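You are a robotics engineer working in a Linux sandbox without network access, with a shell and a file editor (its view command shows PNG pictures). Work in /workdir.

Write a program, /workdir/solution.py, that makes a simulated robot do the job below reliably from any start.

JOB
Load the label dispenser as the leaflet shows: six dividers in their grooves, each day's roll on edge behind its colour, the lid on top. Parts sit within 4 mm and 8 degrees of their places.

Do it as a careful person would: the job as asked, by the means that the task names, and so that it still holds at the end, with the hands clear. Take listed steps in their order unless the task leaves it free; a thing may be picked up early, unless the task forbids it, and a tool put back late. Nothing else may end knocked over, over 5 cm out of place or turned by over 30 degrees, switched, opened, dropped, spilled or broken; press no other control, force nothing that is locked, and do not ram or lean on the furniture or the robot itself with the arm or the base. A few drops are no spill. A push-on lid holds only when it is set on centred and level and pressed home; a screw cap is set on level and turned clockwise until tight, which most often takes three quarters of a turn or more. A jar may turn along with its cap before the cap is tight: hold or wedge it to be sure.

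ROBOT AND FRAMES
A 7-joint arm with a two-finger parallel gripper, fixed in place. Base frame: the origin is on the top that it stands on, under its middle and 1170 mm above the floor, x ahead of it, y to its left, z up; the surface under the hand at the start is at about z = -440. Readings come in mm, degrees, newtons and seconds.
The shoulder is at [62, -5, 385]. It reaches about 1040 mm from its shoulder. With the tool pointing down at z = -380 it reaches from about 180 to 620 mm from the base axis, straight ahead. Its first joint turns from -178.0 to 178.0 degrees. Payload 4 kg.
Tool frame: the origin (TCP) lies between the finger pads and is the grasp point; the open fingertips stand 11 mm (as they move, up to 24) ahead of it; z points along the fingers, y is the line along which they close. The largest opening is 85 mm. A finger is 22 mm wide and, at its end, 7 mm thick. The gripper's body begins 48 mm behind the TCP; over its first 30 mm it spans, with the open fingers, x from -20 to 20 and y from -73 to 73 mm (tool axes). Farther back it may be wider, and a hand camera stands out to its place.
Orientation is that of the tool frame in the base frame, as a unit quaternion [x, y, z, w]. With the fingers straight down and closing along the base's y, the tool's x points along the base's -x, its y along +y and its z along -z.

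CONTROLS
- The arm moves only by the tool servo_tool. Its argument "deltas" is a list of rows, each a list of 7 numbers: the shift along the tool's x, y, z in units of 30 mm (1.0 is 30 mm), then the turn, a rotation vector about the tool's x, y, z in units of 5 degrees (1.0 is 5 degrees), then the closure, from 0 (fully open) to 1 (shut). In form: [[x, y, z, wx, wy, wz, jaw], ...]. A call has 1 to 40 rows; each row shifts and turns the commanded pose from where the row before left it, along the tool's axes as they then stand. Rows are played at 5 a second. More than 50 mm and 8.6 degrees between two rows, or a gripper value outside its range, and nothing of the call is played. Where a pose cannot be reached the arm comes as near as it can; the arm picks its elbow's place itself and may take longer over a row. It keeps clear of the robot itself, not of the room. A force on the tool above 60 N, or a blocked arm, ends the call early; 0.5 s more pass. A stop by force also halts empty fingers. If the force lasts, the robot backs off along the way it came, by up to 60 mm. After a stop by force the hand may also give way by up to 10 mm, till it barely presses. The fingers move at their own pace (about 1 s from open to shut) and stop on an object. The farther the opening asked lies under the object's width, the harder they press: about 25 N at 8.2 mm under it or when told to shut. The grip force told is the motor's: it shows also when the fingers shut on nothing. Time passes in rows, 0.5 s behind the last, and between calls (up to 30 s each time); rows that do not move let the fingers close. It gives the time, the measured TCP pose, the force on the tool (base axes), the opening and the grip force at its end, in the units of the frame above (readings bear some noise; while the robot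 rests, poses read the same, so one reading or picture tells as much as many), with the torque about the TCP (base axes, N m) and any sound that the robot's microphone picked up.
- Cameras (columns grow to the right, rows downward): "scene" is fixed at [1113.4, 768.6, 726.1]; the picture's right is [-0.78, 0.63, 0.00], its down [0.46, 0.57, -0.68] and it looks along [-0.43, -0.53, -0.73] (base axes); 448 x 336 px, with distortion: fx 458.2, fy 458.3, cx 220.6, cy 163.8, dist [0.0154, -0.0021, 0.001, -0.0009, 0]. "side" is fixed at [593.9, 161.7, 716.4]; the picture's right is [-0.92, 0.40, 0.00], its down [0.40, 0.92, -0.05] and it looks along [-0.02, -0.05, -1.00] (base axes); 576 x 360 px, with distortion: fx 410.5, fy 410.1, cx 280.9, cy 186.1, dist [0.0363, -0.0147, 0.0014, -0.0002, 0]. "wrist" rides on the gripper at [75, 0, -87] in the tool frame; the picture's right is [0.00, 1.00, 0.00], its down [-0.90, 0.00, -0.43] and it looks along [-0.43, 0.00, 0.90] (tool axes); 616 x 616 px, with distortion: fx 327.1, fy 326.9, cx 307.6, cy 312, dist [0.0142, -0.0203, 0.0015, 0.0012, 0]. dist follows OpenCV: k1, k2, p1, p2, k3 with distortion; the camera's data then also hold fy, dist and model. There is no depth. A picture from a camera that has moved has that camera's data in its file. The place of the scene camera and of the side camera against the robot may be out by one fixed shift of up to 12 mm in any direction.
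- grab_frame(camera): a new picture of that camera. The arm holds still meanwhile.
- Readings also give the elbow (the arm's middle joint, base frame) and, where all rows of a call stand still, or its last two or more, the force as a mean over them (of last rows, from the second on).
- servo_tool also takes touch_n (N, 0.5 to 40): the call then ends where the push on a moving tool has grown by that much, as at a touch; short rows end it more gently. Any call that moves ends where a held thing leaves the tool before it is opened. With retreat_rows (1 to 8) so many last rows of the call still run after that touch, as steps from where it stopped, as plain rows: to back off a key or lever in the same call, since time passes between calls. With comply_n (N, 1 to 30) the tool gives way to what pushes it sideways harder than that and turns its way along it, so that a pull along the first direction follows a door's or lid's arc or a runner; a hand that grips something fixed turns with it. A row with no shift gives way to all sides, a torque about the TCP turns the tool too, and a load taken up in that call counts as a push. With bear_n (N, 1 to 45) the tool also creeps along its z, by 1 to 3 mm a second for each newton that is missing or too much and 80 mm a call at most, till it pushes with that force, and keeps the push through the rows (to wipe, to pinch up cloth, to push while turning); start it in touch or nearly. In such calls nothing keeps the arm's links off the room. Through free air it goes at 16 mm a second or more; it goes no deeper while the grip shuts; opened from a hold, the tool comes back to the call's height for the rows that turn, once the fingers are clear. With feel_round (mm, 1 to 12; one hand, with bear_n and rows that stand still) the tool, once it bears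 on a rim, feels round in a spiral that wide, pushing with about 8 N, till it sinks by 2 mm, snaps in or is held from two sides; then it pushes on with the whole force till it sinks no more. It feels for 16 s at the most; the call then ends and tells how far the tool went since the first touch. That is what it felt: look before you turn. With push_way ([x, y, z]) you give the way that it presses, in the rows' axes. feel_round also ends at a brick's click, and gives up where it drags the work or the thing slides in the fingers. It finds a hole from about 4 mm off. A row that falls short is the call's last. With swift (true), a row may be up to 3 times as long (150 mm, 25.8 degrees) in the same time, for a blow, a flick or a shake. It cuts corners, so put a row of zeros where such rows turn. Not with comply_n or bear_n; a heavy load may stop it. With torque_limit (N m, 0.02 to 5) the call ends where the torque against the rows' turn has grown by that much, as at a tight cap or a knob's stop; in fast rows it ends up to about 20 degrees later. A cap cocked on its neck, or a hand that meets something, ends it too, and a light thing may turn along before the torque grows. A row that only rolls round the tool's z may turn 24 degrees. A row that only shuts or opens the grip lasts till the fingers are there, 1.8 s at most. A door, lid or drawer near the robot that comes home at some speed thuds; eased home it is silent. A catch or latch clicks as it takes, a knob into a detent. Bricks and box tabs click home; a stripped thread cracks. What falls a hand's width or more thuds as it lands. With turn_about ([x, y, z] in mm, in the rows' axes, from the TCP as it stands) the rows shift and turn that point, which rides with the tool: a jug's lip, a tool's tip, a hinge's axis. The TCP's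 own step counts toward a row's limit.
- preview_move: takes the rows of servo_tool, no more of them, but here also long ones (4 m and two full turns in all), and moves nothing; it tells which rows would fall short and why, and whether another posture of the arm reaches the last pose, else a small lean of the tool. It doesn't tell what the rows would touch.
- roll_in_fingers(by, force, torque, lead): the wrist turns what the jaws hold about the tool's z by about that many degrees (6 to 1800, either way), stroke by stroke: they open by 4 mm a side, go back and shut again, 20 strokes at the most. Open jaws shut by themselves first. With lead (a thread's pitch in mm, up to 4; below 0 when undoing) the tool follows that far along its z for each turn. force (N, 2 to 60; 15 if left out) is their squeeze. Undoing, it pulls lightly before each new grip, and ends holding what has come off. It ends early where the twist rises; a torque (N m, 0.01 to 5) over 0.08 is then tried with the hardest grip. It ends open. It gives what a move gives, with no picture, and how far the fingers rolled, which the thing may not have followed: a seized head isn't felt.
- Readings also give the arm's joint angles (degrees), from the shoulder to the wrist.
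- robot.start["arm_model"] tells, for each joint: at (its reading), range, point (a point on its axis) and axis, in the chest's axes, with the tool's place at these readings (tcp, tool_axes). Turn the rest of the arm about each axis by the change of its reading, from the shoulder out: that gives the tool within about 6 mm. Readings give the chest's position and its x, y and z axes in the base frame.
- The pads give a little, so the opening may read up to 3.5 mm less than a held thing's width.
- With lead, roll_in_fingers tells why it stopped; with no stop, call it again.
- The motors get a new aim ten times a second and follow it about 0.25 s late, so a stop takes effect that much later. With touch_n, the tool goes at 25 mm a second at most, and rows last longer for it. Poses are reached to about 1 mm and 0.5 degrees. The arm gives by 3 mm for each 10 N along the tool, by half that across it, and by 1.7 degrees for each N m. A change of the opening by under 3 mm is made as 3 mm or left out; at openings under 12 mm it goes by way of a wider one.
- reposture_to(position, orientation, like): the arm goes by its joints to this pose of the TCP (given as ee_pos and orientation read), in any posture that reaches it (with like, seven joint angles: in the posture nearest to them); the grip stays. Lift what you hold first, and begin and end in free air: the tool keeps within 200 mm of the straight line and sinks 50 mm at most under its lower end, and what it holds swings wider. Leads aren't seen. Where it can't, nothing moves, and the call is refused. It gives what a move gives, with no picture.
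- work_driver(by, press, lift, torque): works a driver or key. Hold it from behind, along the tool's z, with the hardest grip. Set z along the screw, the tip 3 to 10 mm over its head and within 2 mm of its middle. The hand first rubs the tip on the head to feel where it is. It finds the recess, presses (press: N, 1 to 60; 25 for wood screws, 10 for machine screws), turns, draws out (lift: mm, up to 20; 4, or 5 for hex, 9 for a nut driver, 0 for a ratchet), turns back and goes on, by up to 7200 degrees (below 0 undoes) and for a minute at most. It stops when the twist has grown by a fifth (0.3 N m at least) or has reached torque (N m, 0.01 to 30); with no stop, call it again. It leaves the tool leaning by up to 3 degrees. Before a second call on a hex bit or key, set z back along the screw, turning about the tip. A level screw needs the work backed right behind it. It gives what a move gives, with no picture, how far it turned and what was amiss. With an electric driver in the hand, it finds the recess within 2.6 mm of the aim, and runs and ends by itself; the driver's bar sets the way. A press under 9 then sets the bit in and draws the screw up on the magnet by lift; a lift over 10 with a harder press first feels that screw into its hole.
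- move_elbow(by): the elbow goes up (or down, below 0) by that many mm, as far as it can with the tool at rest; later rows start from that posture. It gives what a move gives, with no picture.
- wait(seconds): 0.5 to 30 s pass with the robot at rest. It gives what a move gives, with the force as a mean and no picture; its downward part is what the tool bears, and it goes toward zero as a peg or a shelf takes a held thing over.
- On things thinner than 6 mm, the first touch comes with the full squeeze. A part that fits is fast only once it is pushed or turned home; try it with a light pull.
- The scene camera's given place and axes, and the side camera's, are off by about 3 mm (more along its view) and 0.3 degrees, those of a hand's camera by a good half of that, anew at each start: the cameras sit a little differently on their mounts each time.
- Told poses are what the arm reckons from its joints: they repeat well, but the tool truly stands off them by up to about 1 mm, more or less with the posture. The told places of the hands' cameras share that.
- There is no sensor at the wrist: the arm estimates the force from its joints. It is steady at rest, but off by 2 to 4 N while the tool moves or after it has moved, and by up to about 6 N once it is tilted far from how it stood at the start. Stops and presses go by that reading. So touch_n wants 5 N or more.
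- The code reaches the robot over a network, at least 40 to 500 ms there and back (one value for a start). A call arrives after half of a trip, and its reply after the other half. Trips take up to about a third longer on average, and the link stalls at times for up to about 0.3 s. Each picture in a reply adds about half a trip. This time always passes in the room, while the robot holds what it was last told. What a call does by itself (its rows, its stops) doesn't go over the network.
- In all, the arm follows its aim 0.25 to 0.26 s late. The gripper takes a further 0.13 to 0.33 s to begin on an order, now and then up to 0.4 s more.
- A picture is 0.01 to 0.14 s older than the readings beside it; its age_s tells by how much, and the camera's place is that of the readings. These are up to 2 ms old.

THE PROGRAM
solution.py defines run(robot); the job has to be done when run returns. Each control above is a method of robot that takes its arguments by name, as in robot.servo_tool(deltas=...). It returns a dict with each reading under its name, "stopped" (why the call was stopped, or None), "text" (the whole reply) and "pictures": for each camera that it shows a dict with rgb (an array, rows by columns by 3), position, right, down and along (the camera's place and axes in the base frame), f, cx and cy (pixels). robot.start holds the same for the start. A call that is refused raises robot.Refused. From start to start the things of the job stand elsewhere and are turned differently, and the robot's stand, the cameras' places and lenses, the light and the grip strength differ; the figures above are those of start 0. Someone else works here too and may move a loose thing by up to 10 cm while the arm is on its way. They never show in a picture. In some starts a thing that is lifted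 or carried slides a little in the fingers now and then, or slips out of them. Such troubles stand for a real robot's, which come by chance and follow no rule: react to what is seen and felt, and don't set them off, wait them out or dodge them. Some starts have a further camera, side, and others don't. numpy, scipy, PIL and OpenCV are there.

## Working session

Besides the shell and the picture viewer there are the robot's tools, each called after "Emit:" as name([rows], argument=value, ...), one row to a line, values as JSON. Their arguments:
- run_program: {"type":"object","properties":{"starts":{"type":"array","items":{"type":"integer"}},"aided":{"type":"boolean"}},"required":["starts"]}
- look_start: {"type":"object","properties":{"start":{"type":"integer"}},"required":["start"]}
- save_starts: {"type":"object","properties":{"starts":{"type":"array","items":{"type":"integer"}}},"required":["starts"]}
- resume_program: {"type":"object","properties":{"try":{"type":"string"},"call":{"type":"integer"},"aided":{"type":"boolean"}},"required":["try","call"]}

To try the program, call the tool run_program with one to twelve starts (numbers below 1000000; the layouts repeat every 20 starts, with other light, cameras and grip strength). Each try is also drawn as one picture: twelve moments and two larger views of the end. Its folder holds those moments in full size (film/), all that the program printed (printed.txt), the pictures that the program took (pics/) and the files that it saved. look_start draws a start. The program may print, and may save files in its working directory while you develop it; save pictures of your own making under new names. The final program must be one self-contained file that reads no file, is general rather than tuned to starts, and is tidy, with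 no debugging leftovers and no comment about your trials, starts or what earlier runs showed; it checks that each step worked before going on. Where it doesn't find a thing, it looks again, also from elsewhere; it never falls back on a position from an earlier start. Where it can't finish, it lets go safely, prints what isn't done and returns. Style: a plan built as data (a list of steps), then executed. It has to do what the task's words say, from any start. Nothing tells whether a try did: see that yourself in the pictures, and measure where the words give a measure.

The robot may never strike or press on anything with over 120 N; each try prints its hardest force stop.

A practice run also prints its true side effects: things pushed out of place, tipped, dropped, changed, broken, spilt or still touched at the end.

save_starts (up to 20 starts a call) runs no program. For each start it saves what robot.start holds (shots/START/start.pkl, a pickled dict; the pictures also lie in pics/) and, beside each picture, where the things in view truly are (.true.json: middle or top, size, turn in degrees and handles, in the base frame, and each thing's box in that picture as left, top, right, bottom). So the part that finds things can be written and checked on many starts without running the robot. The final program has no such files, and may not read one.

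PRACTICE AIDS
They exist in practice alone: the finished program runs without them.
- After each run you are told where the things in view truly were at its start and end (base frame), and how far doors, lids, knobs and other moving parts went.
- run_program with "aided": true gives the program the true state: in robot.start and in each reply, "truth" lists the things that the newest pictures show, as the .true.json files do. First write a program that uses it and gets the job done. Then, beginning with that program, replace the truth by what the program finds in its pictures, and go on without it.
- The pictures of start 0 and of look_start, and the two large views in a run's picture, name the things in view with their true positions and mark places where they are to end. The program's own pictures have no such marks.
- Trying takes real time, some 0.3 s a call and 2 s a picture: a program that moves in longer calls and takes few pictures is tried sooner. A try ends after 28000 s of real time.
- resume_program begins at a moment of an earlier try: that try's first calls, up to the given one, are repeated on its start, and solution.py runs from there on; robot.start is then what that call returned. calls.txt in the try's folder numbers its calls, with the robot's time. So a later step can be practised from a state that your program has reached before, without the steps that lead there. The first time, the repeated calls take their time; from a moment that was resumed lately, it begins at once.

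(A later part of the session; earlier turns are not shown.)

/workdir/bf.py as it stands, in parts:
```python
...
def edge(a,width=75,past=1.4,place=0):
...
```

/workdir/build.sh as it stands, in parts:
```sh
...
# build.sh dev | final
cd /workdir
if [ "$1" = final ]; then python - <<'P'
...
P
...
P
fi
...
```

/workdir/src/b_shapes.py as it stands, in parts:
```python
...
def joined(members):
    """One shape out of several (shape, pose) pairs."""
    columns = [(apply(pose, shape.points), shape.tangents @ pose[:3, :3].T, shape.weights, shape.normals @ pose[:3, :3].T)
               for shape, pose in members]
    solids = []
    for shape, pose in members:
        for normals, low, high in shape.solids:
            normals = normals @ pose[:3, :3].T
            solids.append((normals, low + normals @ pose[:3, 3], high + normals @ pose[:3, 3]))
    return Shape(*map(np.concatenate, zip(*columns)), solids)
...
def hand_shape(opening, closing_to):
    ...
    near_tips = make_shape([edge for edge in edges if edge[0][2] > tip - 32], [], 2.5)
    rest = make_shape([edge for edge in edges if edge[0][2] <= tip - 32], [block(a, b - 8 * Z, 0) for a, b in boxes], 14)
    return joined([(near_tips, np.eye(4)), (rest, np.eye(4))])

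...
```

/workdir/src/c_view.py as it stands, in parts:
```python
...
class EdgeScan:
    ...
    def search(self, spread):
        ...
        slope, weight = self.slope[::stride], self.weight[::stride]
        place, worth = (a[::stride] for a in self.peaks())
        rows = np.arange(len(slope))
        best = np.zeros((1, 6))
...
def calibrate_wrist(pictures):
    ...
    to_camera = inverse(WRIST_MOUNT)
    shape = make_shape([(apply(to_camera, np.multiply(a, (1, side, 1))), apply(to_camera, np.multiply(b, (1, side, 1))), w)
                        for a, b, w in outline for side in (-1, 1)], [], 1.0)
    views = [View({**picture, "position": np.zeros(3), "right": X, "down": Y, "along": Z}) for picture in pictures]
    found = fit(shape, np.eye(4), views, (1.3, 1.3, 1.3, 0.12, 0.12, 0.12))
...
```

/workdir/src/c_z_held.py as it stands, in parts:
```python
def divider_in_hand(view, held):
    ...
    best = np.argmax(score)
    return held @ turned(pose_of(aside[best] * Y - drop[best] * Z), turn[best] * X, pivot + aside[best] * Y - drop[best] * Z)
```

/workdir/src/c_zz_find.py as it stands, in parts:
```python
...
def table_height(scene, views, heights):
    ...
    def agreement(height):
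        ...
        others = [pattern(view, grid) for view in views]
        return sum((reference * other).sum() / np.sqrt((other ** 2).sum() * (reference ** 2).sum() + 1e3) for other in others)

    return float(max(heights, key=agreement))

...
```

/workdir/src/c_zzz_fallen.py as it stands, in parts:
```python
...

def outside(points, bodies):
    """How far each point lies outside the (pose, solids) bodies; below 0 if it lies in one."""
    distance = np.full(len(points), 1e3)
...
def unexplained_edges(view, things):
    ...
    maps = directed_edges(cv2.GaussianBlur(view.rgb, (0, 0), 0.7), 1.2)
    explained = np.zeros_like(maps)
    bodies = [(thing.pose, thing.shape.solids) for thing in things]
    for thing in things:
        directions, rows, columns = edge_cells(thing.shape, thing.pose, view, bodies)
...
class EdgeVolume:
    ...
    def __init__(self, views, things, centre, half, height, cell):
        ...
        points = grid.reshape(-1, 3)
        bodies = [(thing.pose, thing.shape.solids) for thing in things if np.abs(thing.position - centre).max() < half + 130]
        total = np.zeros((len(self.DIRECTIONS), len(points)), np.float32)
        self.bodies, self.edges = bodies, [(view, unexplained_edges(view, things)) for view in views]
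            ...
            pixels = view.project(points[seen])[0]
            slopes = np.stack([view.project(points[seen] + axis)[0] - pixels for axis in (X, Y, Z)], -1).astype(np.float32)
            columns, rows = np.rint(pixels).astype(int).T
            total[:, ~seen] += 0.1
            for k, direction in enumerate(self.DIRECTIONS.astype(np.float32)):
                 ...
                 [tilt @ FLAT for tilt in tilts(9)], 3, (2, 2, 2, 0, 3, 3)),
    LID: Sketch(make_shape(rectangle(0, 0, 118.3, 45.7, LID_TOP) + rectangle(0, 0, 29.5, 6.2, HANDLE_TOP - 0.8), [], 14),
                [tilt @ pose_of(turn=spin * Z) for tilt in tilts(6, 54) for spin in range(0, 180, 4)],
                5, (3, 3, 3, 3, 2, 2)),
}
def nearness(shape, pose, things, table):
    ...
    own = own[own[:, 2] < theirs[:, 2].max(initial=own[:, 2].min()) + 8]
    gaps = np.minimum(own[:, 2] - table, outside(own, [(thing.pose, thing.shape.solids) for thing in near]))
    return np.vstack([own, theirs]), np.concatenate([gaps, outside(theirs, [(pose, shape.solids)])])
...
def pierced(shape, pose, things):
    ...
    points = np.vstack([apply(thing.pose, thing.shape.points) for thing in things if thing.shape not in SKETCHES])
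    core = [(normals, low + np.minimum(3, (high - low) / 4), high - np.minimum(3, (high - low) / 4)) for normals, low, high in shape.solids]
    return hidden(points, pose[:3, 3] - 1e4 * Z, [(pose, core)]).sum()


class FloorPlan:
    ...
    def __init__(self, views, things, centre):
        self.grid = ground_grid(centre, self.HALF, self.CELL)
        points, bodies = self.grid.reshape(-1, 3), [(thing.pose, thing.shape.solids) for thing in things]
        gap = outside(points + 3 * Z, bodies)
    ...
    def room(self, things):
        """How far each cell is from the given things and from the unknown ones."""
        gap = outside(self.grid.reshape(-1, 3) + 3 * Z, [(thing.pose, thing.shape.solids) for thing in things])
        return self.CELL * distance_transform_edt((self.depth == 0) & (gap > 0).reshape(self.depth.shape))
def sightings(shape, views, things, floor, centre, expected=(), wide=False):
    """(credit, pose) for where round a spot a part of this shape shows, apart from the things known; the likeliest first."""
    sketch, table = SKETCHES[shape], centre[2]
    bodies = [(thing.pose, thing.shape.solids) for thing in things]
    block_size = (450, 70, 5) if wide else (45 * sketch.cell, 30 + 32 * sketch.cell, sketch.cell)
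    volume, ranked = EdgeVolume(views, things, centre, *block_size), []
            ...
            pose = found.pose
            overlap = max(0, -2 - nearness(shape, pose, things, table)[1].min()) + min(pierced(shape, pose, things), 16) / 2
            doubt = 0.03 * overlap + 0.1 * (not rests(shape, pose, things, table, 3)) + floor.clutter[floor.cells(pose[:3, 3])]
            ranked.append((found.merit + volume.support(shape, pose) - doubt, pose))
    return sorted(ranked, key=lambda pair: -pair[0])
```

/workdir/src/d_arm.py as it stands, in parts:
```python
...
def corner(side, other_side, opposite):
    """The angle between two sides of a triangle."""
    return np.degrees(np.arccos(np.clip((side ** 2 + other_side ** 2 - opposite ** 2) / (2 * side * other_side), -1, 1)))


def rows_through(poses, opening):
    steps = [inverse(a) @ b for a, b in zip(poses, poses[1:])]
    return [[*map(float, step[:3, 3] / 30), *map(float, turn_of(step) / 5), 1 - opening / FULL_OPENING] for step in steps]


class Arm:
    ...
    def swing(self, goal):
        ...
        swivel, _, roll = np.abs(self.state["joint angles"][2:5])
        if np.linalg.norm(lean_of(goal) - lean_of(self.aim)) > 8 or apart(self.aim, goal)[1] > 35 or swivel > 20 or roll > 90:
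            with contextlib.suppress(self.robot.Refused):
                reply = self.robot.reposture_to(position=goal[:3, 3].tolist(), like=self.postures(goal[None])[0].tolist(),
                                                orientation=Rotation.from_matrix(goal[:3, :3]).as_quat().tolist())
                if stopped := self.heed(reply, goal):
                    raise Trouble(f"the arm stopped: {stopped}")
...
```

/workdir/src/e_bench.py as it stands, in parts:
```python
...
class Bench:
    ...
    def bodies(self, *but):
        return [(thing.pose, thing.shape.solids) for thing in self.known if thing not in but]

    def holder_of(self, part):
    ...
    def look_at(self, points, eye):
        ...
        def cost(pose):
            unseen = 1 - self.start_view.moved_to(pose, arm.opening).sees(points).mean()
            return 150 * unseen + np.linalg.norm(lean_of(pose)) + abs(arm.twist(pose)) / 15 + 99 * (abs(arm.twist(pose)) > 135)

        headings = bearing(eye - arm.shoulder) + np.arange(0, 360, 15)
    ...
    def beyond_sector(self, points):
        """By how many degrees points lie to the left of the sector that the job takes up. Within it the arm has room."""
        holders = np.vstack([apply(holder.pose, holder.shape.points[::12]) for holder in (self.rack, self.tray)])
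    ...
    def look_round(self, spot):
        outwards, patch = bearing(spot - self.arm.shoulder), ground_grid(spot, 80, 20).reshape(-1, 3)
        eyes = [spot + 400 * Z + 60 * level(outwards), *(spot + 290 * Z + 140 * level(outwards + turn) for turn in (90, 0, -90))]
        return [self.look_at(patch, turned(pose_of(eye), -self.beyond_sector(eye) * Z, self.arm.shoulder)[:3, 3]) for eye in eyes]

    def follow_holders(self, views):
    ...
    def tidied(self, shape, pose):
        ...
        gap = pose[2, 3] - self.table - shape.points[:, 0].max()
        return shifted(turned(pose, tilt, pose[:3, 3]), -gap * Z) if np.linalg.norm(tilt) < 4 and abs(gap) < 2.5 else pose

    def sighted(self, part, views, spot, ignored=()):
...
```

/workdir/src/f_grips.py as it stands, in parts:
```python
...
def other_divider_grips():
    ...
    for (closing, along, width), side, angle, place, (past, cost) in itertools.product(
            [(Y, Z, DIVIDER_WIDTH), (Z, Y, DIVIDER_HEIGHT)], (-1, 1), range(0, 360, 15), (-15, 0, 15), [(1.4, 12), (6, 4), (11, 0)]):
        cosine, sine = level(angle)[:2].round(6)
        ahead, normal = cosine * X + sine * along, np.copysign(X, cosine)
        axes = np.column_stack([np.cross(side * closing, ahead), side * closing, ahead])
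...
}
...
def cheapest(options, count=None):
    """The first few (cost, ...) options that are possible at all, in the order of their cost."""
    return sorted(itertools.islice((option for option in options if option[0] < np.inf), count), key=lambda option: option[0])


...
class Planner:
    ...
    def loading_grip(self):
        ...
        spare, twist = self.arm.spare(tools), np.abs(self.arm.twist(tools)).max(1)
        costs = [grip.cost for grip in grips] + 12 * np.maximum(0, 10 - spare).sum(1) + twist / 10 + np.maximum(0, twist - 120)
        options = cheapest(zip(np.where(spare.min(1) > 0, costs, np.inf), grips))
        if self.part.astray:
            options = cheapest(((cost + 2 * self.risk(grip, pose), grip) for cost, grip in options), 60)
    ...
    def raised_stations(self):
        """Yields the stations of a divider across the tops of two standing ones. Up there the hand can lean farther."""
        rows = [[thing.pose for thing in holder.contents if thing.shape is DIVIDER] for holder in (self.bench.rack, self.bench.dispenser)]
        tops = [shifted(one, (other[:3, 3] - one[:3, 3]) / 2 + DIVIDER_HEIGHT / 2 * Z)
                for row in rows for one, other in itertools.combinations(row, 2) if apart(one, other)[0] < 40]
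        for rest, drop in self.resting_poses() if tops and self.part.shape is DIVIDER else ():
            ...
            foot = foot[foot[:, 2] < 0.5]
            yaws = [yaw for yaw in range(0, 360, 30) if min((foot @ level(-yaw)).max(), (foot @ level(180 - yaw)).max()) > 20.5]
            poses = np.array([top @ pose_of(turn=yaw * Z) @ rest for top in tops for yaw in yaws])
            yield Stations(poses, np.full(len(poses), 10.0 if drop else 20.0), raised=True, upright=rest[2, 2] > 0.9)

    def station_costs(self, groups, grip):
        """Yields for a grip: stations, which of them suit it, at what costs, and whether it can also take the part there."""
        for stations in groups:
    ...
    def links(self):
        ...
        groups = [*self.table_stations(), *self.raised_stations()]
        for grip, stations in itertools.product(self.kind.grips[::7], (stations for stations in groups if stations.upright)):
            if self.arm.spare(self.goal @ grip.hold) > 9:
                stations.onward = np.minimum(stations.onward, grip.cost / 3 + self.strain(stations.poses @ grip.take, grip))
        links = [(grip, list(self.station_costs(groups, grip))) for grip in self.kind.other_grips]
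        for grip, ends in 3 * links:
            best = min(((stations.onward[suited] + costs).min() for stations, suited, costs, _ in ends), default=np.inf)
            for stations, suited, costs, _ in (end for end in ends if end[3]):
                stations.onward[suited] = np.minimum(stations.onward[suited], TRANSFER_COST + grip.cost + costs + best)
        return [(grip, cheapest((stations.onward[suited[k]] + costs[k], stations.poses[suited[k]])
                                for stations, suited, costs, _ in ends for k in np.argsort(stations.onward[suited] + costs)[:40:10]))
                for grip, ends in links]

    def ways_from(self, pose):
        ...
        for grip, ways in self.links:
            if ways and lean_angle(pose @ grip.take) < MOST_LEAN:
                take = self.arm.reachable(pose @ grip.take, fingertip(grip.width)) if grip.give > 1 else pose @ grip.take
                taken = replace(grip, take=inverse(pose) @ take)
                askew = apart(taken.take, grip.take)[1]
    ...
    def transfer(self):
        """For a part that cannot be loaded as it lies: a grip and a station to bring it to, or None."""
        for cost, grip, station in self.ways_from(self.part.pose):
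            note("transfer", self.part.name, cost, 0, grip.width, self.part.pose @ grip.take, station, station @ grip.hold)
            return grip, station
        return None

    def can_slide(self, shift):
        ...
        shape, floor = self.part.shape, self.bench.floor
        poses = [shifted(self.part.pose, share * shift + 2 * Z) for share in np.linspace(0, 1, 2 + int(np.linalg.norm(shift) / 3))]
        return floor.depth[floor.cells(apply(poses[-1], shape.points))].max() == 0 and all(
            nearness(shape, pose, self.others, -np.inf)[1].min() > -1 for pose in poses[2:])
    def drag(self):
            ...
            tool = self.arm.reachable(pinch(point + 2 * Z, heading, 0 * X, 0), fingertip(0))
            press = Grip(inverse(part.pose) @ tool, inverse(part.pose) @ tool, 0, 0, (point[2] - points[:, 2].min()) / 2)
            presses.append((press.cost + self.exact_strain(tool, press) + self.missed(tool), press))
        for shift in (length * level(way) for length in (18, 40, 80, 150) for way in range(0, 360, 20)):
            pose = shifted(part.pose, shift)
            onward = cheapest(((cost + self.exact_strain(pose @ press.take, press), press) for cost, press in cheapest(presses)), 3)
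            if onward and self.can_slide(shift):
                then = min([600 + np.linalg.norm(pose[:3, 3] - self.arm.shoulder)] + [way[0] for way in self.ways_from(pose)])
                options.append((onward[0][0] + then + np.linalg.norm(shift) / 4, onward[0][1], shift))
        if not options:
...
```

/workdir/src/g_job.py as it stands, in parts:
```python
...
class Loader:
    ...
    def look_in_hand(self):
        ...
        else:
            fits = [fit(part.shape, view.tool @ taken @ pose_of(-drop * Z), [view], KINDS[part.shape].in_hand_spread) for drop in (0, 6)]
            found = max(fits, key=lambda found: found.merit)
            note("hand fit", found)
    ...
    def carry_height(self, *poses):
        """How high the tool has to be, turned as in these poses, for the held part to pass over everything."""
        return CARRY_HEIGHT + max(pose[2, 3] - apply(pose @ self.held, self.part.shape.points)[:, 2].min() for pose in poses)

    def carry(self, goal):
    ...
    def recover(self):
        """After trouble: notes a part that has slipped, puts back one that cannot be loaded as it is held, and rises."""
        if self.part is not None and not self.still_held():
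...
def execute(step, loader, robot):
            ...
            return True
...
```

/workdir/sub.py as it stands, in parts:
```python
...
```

```bash
cd /workdir; cat > /tmp/e.py <<'EOF'
import sys; sys.path.insert(0,'/workdir')
from sub import *
sub('src/b_shapes.py',
('''    columns = [(apply(pose, shape.points), shape.tangents @ pose[:3, :3].T, shape.weights, shape.normals @ pose[:3, :3].T)
               for shape, pose in members]
    solids = []
    for shape, pose in members:
        for normals, low, high in shape.solids:
            normals = normals @ pose[:3, :3].T
''','''    columns, solids = [], []
    for shape, pose in members:
        turn = pose[:3, :3].T
        columns.append((apply(pose, shape.points), shape.tangents @ turn, shape.weights, shape.normals @ turn))
        for normals, low, high in shape.solids:
            normals = normals @ turn
'''),
('''    rest = make_shape([edge for edge in edges if edge[0][2] <= tip - 32], [block(a, b - 8 * Z, 0) for a, b in boxes], 14)
''','''    solids = [block(a, b - 8 * Z, 0) for a, b in boxes]
    rest = make_shape([edge for edge in edges if edge[0][2] <= tip - 32], solids, 14)
'''))
sub('src/c_view.py',
('''    shape = make_shape([(apply(to_camera, np.multiply(a, (1, side, 1))), apply(to_camera, np.multiply(b, (1, side, 1))), w)
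                        for a, b, w in outline for side in (-1, 1)], [], 1.0)
''','''    shape = make_shape([(*apply(to_camera, np.multiply((a, b), (1, side, 1))), weight)
                        for a, b, weight in outline for side in (-1, 1)], [], 1.0)
'''),
('''        place, worth = (a[::stride] for a in self.peaks())
''','''        worth = self.peaks()[1][::stride]
'''))
sub('src/c_z_held.py',
('''    return held @ turned(pose_of(aside[best] * Y - drop[best] * Z), turn[best] * X, pivot + aside[best] * Y - drop[best] * Z)
''','''    slide = aside[best] * Y - drop[best] * Z
    return held @ turned(pose_of(slide), turn[best] * X, pivot + slide)
'''))
sub('src/c_zz_find.py',
('''        return sum((reference * other).sum() / np.sqrt((other ** 2).sum() * (reference ** 2).sum() + 1e3) for other in others)
''','''        return sum((reference * other).sum() / np.sqrt((other ** 2).sum() * (reference ** 2).sum() + 1e3)
                   for other in others)
'''))
sub('src/c_zzz_fallen.py',
('''        bodies = [(thing.pose, thing.shape.solids) for thing in things if np.abs(thing.position - centre).max() < half + 130]
''','''        bodies = bodies_of(thing for thing in things if np.abs(thing.position - centre).max() < half + 130)
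'''),
('''def outside(points, bodies):
''','''def bodies_of(things):
    return [(thing.pose, thing.shape.solids) for thing in things]


def outside(points, bodies):
'''),
('''    explained = np.zeros_like(maps)
    bodies = [(thing.pose, thing.shape.solids) for thing in things]
''','''    explained, bodies = np.zeros_like(maps), bodies_of(things)
'''),
('outside(own, [(thing.pose, thing.shape.solids) for thing in near])','outside(own, bodies_of(near))'),
('self.grid.reshape(-1, 3), [(thing.pose, thing.shape.solids) for thing in things]','self.grid.reshape(-1, 3), bodies_of(things)'),
('+ 3 * Z, [(thing.pose, thing.shape.solids) for thing in things])','+ 3 * Z, bodies_of(things))'),
('''    sketch, table = SKETCHES[shape], centre[2]
    bodies = [(thing.pose, thing.shape.solids) for thing in things]
''','''    sketch, table, bodies = SKETCHES[shape], centre[2], bodies_of(things)
'''),
('''            slopes = np.stack([view.project(points[seen] + axis)[0] - pixels for axis in (X, Y, Z)], -1).astype(np.float32)
''','''            slopes = np.stack([view.project(points[seen] + axis)[0] - pixels for axis in (X, Y, Z)], -1)
            slopes = slopes.astype(np.float32)
'''),
('''    LID: Sketch(make_shape(rectangle(0, 0, 118.3, 45.7, LID_TOP) + rectangle(0, 0, 29.5, 6.2, HANDLE_TOP - 0.8), [], 14),
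''','''    LID: Sketch(make_shape(rectangle(0, 0, 118.3, 45.7, LID_TOP)
                           + rectangle(0, 0, 29.5, 6.2, HANDLE_TOP - 0.8), [], 14),
'''),
('''    core = [(normals, low + np.minimum(3, (high - low) / 4), high - np.minimum(3, (high - low) / 4)) for normals, low, high in shape.solids]
''','''    core = [(normals, low + np.minimum(3, (high - low) / 4), high - np.minimum(3, (high - low) / 4))
            for normals, low, high in shape.solids]
'''),
('''for where round a spot a part of this shape shows, apart from the things known; the likeliest first.''','''for where a part of this shape shows round a spot, the things known aside; the best first.'''),
('''            overlap = max(0, -2 - nearness(shape, pose, things, table)[1].min()) + min(pierced(shape, pose, things), 16) / 2
            doubt = 0.03 * overlap + 0.1 * (not rests(shape, pose, things, table, 3)) + floor.clutter[floor.cells(pose[:3, 3])]
''','''            doubt = (0.03 * max(0, -2 - nearness(shape, pose, things, table)[1].min())
                     + 0.015 * min(pierced(shape, pose, things), 16)
                     + 0.1 * (not rests(shape, pose, things, table, 3))
                     + floor.clutter[floor.cells(pose[:3, 3])])
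'''))
sub('src/d_arm.py',
('''    return np.degrees(np.arccos(np.clip((side ** 2 + other_side ** 2 - opposite ** 2) / (2 * side * other_side), -1, 1)))
''','''    cosine = (side ** 2 + other_side ** 2 - opposite ** 2) / (2 * side * other_side)
    return np.degrees(np.arccos(np.clip(cosine, -1, 1)))
'''),
('''    steps = [inverse(a) @ b for a, b in zip(poses, poses[1:])]
    return [[*map(float, step[:3, 3] / 30), *map(float, turn_of(step) / 5), 1 - opening / FULL_OPENING] for step in steps]
''','''    steps, jaw = [inverse(a) @ b for a, b in zip(poses, poses[1:])], 1 - opening / FULL_OPENING
    return [[*map(float, step[:3, 3] / 30), *map(float, turn_of(step) / 5), jaw] for step in steps]
'''),
('''        if np.linalg.norm(lean_of(goal) - lean_of(self.aim)) > 8 or apart(self.aim, goal)[1] > 35 or swivel > 20 or roll > 90:
            with contextlib.suppress(self.robot.Refused):
                reply = self.robot.reposture_to(position=goal[:3, 3].tolist(), like=self.postures(goal[None])[0].tolist(),
                                                orientation=Rotation.from_matrix(goal[:3, :3]).as_quat().tolist())
''','''        tilt, turn = np.linalg.norm(lean_of(goal) - lean_of(self.aim)), apart(self.aim, goal)[1]
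        if tilt > 8 or turn > 35 or swivel > 20 or roll > 90:
            with contextlib.suppress(self.robot.Refused):
                reply = self.robot.reposture_to(position=goal[:3, 3].tolist(),
                                                orientation=Rotation.from_matrix(goal[:3, :3]).as_quat().tolist(),
                                                like=self.postures(goal[None])[0].tolist())
'''))
sub('src/e_bench.py',
('''        return [(thing.pose, thing.shape.solids) for thing in self.known if thing not in but]
''','''        return bodies_of(thing for thing in self.known if thing not in but)
'''),
('''            return 150 * unseen + np.linalg.norm(lean_of(pose)) + abs(arm.twist(pose)) / 15 + 99 * (abs(arm.twist(pose)) > 135)
''','''            twist = abs(arm.twist(pose))
            return 150 * unseen + lean_angle(pose) + twist / 15 + 99 * (twist > 135)
'''),
('''By how many degrees points lie to the left of the sector that the job takes up. Within it the arm has room.''','''By how many degrees points lie to the left of the sector that the job takes up, where the arm has room.'''),
('''        eyes = [spot + 400 * Z + 60 * level(outwards), *(spot + 290 * Z + 140 * level(outwards + turn) for turn in (90, 0, -90))]
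        return [self.look_at(patch, turned(pose_of(eye), -self.beyond_sector(eye) * Z, self.arm.shoulder)[:3, 3]) for eye in eyes]
''','''        eyes = [spot + 400 * Z + 60 * level(outwards)]
        eyes += [spot + 290 * Z + 140 * level(outwards + turn) for turn in (90, 0, -90)]
        eyes = [turned(pose_of(eye), -self.beyond_sector(eye) * Z, self.arm.shoulder)[:3, 3] for eye in eyes]
        return [self.look_at(patch, eye) for eye in eyes]
'''),
('''        return shifted(turned(pose, tilt, pose[:3, 3]), -gap * Z) if np.linalg.norm(tilt) < 4 and abs(gap) < 2.5 else pose
''','''        flat = np.linalg.norm(tilt) < 4 and abs(gap) < 2.5
        return shifted(turned(pose, tilt, pose[:3, 3]), -gap * Z) if flat else pose
'''))
sub('src/f_grips.py',
('''            [(Y, Z, DIVIDER_WIDTH), (Z, Y, DIVIDER_HEIGHT)], (-1, 1), range(0, 360, 15), (-15, 0, 15), [(1.4, 12), (6, 4), (11, 0)]):
''','''            [(Y, Z, DIVIDER_WIDTH), (Z, Y, DIVIDER_HEIGHT)], (-1, 1), range(0, 360, 15), (-15, 0, 15),
            [(1.4, 12), (6, 4), (11, 0)]):
'''),
('''    return sorted(itertools.islice((option for option in options if option[0] < np.inf), count), key=lambda option: option[0])
''','''    possible = (option for option in options if option[0] < np.inf)
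    return sorted(itertools.islice(possible, count), key=lambda option: option[0])
'''),
('''        costs = [grip.cost for grip in grips] + 12 * np.maximum(0, 10 - spare).sum(1) + twist / 10 + np.maximum(0, twist - 120)
''','''        costs = [grip.cost for grip in grips] + 12 * np.maximum(0, 10 - spare).sum(1)
        costs += twist / 10 + np.maximum(0, twist - 120)
'''),
('''        rows = [[thing.pose for thing in holder.contents if thing.shape is DIVIDER] for holder in (self.bench.rack, self.bench.dispenser)]
''','''        rows = [[thing.pose for thing in holder.contents if thing.shape is DIVIDER]
                for holder in (self.bench.rack, self.bench.dispenser)]
'''),
('''            yaws = [yaw for yaw in range(0, 360, 30) if min((foot @ level(-yaw)).max(), (foot @ level(180 - yaw)).max()) > 20.5]
''','''            yaws = [yaw for yaw in range(0, 360, 30)
                    if min((foot @ level(-yaw)).max(), (foot @ level(180 - yaw)).max()) > 20.5]
'''),
('''Yields for a grip: stations, which of them suit it, at what costs, and whether it can also take the part there.''','''Yields for a grip: stations, which of them suit it, their costs, and whether it can take the part there.'''),
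('''        for grip, stations in itertools.product(self.kind.grips[::7], (stations for stations in groups if stations.upright)):
            if self.arm.spare(self.goal @ grip.hold) > 9:
                stations.onward = np.minimum(stations.onward, grip.cost / 3 + self.strain(stations.poses @ grip.take, grip))
''','''        for grip, stations in itertools.product(self.kind.grips[::7], groups):
            if stations.upright and self.arm.spare(self.goal @ grip.hold) > 9:
                costs = grip.cost / 3 + self.strain(stations.poses @ grip.take, grip)
                stations.onward = np.minimum(stations.onward, costs)
'''),
('''                                for stations, suited, costs, _ in ends for k in np.argsort(stations.onward[suited] + costs)[:40:10]))
''','''                                for stations, suited, costs, _ in ends
                                for k in np.argsort(stations.onward[suited] + costs)[:40:10]))
'''),
('''            if ways and lean_angle(pose @ grip.take) < MOST_LEAN:
                take = self.arm.reachable(pose @ grip.take, fingertip(grip.width)) if grip.give > 1 else pose @ grip.take
''','''            take = pose @ grip.take
            if ways and lean_angle(take) < MOST_LEAN:
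                take = self.arm.reachable(take, fingertip(grip.width)) if grip.give > 1 else take
'''),
('''        for cost, grip, station in self.ways_from(self.part.pose):
            note("transfer", self.part.name, cost, 0, grip.width, self.part.pose @ grip.take, station, station @ grip.hold)
            return grip, station
        return None
''','''        ways = self.ways_from(self.part.pose)
        note("transfer", self.part.name, ways[0][0], 0, ways[0][1].width, self.part.pose @ ways[0][1].take, ways[0][2], ways[0][2] @ ways[0][1].hold) if ways else None
        return ways[0][1:] if ways else None
'''),
('''        poses = [shifted(self.part.pose, share * shift + 2 * Z) for share in np.linspace(0, 1, 2 + int(np.linalg.norm(shift) / 3))]
''','''        shares = np.linspace(0, 1, 2 + int(np.linalg.norm(shift) / 3))
        poses = [shifted(self.part.pose, share * shift + 2 * Z) for share in shares]
'''),
('''            press = Grip(inverse(part.pose) @ tool, inverse(part.pose) @ tool, 0, 0, (point[2] - points[:, 2].min()) / 2)
''','''            on_part = inverse(part.pose) @ tool
            press = Grip(on_part, on_part, 0, 0, (point[2] - points[:, 2].min()) / 2)
'''),
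('''            onward = cheapest(((cost + self.exact_strain(pose @ press.take, press), press) for cost, press in cheapest(presses)), 3)
''','''            onward = cheapest(((cost + self.exact_strain(pose @ press.take, press), press)
                               for cost, press in cheapest(presses)), 3)
'''),
('''                then = min([600 + np.linalg.norm(pose[:3, 3] - self.arm.shoulder)] + [way[0] for way in self.ways_from(pose)])
''','''                merely_nearer = 600 + np.linalg.norm(pose[:3, 3] - self.arm.shoulder)
                then = min([merely_nearer] + [way[0] for way in self.ways_from(pose)])
'''))
sub('src/g_job.py',
('''            fits = [fit(part.shape, view.tool @ taken @ pose_of(-drop * Z), [view], KINDS[part.shape].in_hand_spread) for drop in (0, 6)]
''','''            spread = KINDS[part.shape].in_hand_spread
            fits = [fit(part.shape, view.tool @ taken @ pose_of(-drop * Z), [view], spread) for drop in (0, 6)]
'''),
('''        return CARRY_HEIGHT + max(pose[2, 3] - apply(pose @ self.held, self.part.shape.points)[:, 2].min() for pose in poses)
''','''        points = apply(self.held, self.part.shape.points)
        return CARRY_HEIGHT + max(pose[2, 3] - apply(pose, points)[:, 2].min() for pose in poses)
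'''),
('''After trouble: notes a part that has slipped, puts back one that cannot be loaded as it is held, and rises.''','''After trouble: notes a part that has slipped, puts back one that is not held for loading, and rises.'''))
EOF
python /tmp/e.py; grep -n '.\{121,\}' src/[a-y]_*.py | grep -v ' note('; ./build.sh final; grep -n "note\|def upright\|def corner" solution.py; OMP_NUM_THREADS=1 python pl.py 026/0:104 026/2:243;  OMP_NUM_THREADS=1 python q15.py | tail -1
```

```text
2035 solution.py
145:def upright(angle):
922:def corner(side, other_side, opposite):
999:    def upright(self, position, twist):
1345:        """Yields (credit, pose, views) for where a part may be. Other missing parts that show there are noted."""
1961:        """After trouble: notes a part that has slipped, puts back one that is not held for loading, and rises."""
026/0 104 [472, 368, -372] n[0.0, -0.0, 1.0] up-0.0 => c172 w75 L45/45 [461, 301, -344] n[-0.9, -0.4, 0.0] up1.0 | LOAD 26s
026/2 243 [549, 218, -429] n[-0.1, 0.3, -0.9] up0.3 => c198 w75 L4/15 [622, 64, -375] n[-0.0, -0.0, -1.0] up0.0 | c84 w75 L45/45 [620, 96, -346] n[-0.9, 0.5, 0.0] up1.0 | LOAD 56s
[(np.float64(0.97), '[618, 13, -418] n[0.2, 0.4, 0.9] up0.1'), (np.float64(0.96), '[619, 14, -418] n[0.1, 0.4, 0.9] up0.1'), (np.float64(0.94), '[619, 14, -418] n[0.1, 0.3, 0.9] up0.1')]
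```

```bash
cd /workdir; python - <<'EOF'
from lg import *
for d in sorted(glob.glob('runs/0*')):
    try: L=[e for e in raw(d) if e[0]!='note']
    except Exception: continue
    for a,e,b in zip(L,L[1:],L[2:]):
        if 'left the tool' in e[3].get('text',''):
            print(d[5:],e[1],e[0],a[3].get('gripper_width'),e[3]['gripper_width'],b[3].get('gripper_width'),e[3]['finger_force'],e[3]['stopped'][:20],len(e[2].get('deltas',[])),np.round(e[3]['ee_pos']))
EOF
```

```text
008_start31 25 servo_tool 2.9 0.0 None 23.5 stopped in row 16: t 16 [ 263. -136.  159.]
010_start32 125 servo_tool 2.7 0.0 None 34.1 stopped in row 5: th 17 [ 187. -520.  155.]
012_start0 108 servo_tool 2.6 0.0 0.0 20.7 stopped in row 10: t 16 [ 550.  218. -288.]
012_start31 85 servo_tool 2.9 0.0 0.0 26.7 stopped in row 9: th 15 [ 206. -310.  152.]
013_start3 145 servo_tool 74.8 46.0 0.0 1.5 stopped in row 14: t 20 [ 309.  380. -337.]
013_start3 308 servo_tool 60.1 38.4 0.0 1.5 stopped in row 33: t 33 [ 359. -110. -381.]
013_start3 335 servo_tool 74.8 61.1 0.0 1.5 stopped in row 14: t 14 [ 358.  -13. -388.]
021_start5 462 servo_tool 13.2 6.4 13.2 30.8 stopped in row 2: th 2 [ 528.  300. -366.]
021_start5 1267 servo_tool 59.9 28.8 0.0 0.8 stopped in row 18: t 22 [ 559.   97. -316.]
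021_start6 396 servo_tool 2.9 0.0 0.0 21.4 stopped in row 5: th 16 [ 521.  355. -287.]
023_start6 84 servo_tool None 17.6 0.0 1.3 stopped in row 5: th 5 [ 511.  311. -345.]
024_start3 274 servo_tool 60.1 12.4 0.0 1.7 stopped in row 3: th 11 [ 503.  325. -345.]
025_start7 93 servo_tool 2.6 0.0 0.0 22.8 stopped in row 5: th 5 [ 232. -456.  153.]
026_start10 87 servo_tool 2.8 0.0 0.0 29.7 stopped in row 6: th 11 [ 198. -262.  156.]
026_start10 235 servo_tool 2.8 0.0 0.0 30.0 stopped in row 5: th 16 [ 338. -469.  156.]
```

```bash
cd /workdir; cat > /tmp/e.py <<'EOF'
import sys; sys.path.insert(0,'/workdir')
from sub import *
sub('src/g_job.py',('except (Trouble, robot.Refused) as trouble:','except (Trouble, ValueError, robot.Refused) as trouble:'))
EOF
python /tmp/e.py; ./build.sh final; grep -n '#' solution.py | cut -c1-130; grep -n -i 'trial\|layout\|earlier\|debug\|truth\|open(' solution.py | cut -c1-140; cp solution.py old/final_1.py
```

```text
2035 solution.py
22:# The dispenser. Its x runs from Monday to Sunday, its y from the colour strip to the back.
40:# ---------------------------------------------------------------------------- poses
102:# ---------------------------------------------------------------------------- models
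283:# ---------------------------------------------------------------------------- pictures
353:# ---------------------------------------------------------------------------- fitting a model
521:# ---------------------------------------------------------------------------- finding things
621:# ---------------------------------------------------------------------------- colours
669:# ---------------------------------------------------------------------------- finding what has fallen
893:# ---------------------------------------------------------------------------- the arm
1077:# ---------------------------------------------------------------------------- what stands where
1080:SAG = 2.5  # The room left under the tool for each degree that it leans by the joints.
1214:    # The survey
1279:    # Parts that have gone astray
1388:# ---------------------------------------------------------------------------- grips
1711:# ---------------------------------------------------------------------------- handling
1986:# ---------------------------------------------------------------------------- the plan
434:            trials = np.vstack([best, best[random.integers(len(best), size=2500)]
436:            columns = np.rint((trials @ slope.T - self.offsets[0]) / STEP).astype(int) + 1
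438:            total -= 0.004 * ((trials / (spread + 1e-9)) ** 2).sum(1)
439:            best = trials[np.argsort(-total)[:keep]]
1570:        return 25 * sum(np.hypot(*apart(tool, earlier)) < 25 for _, earlier in self.part.misses)
```

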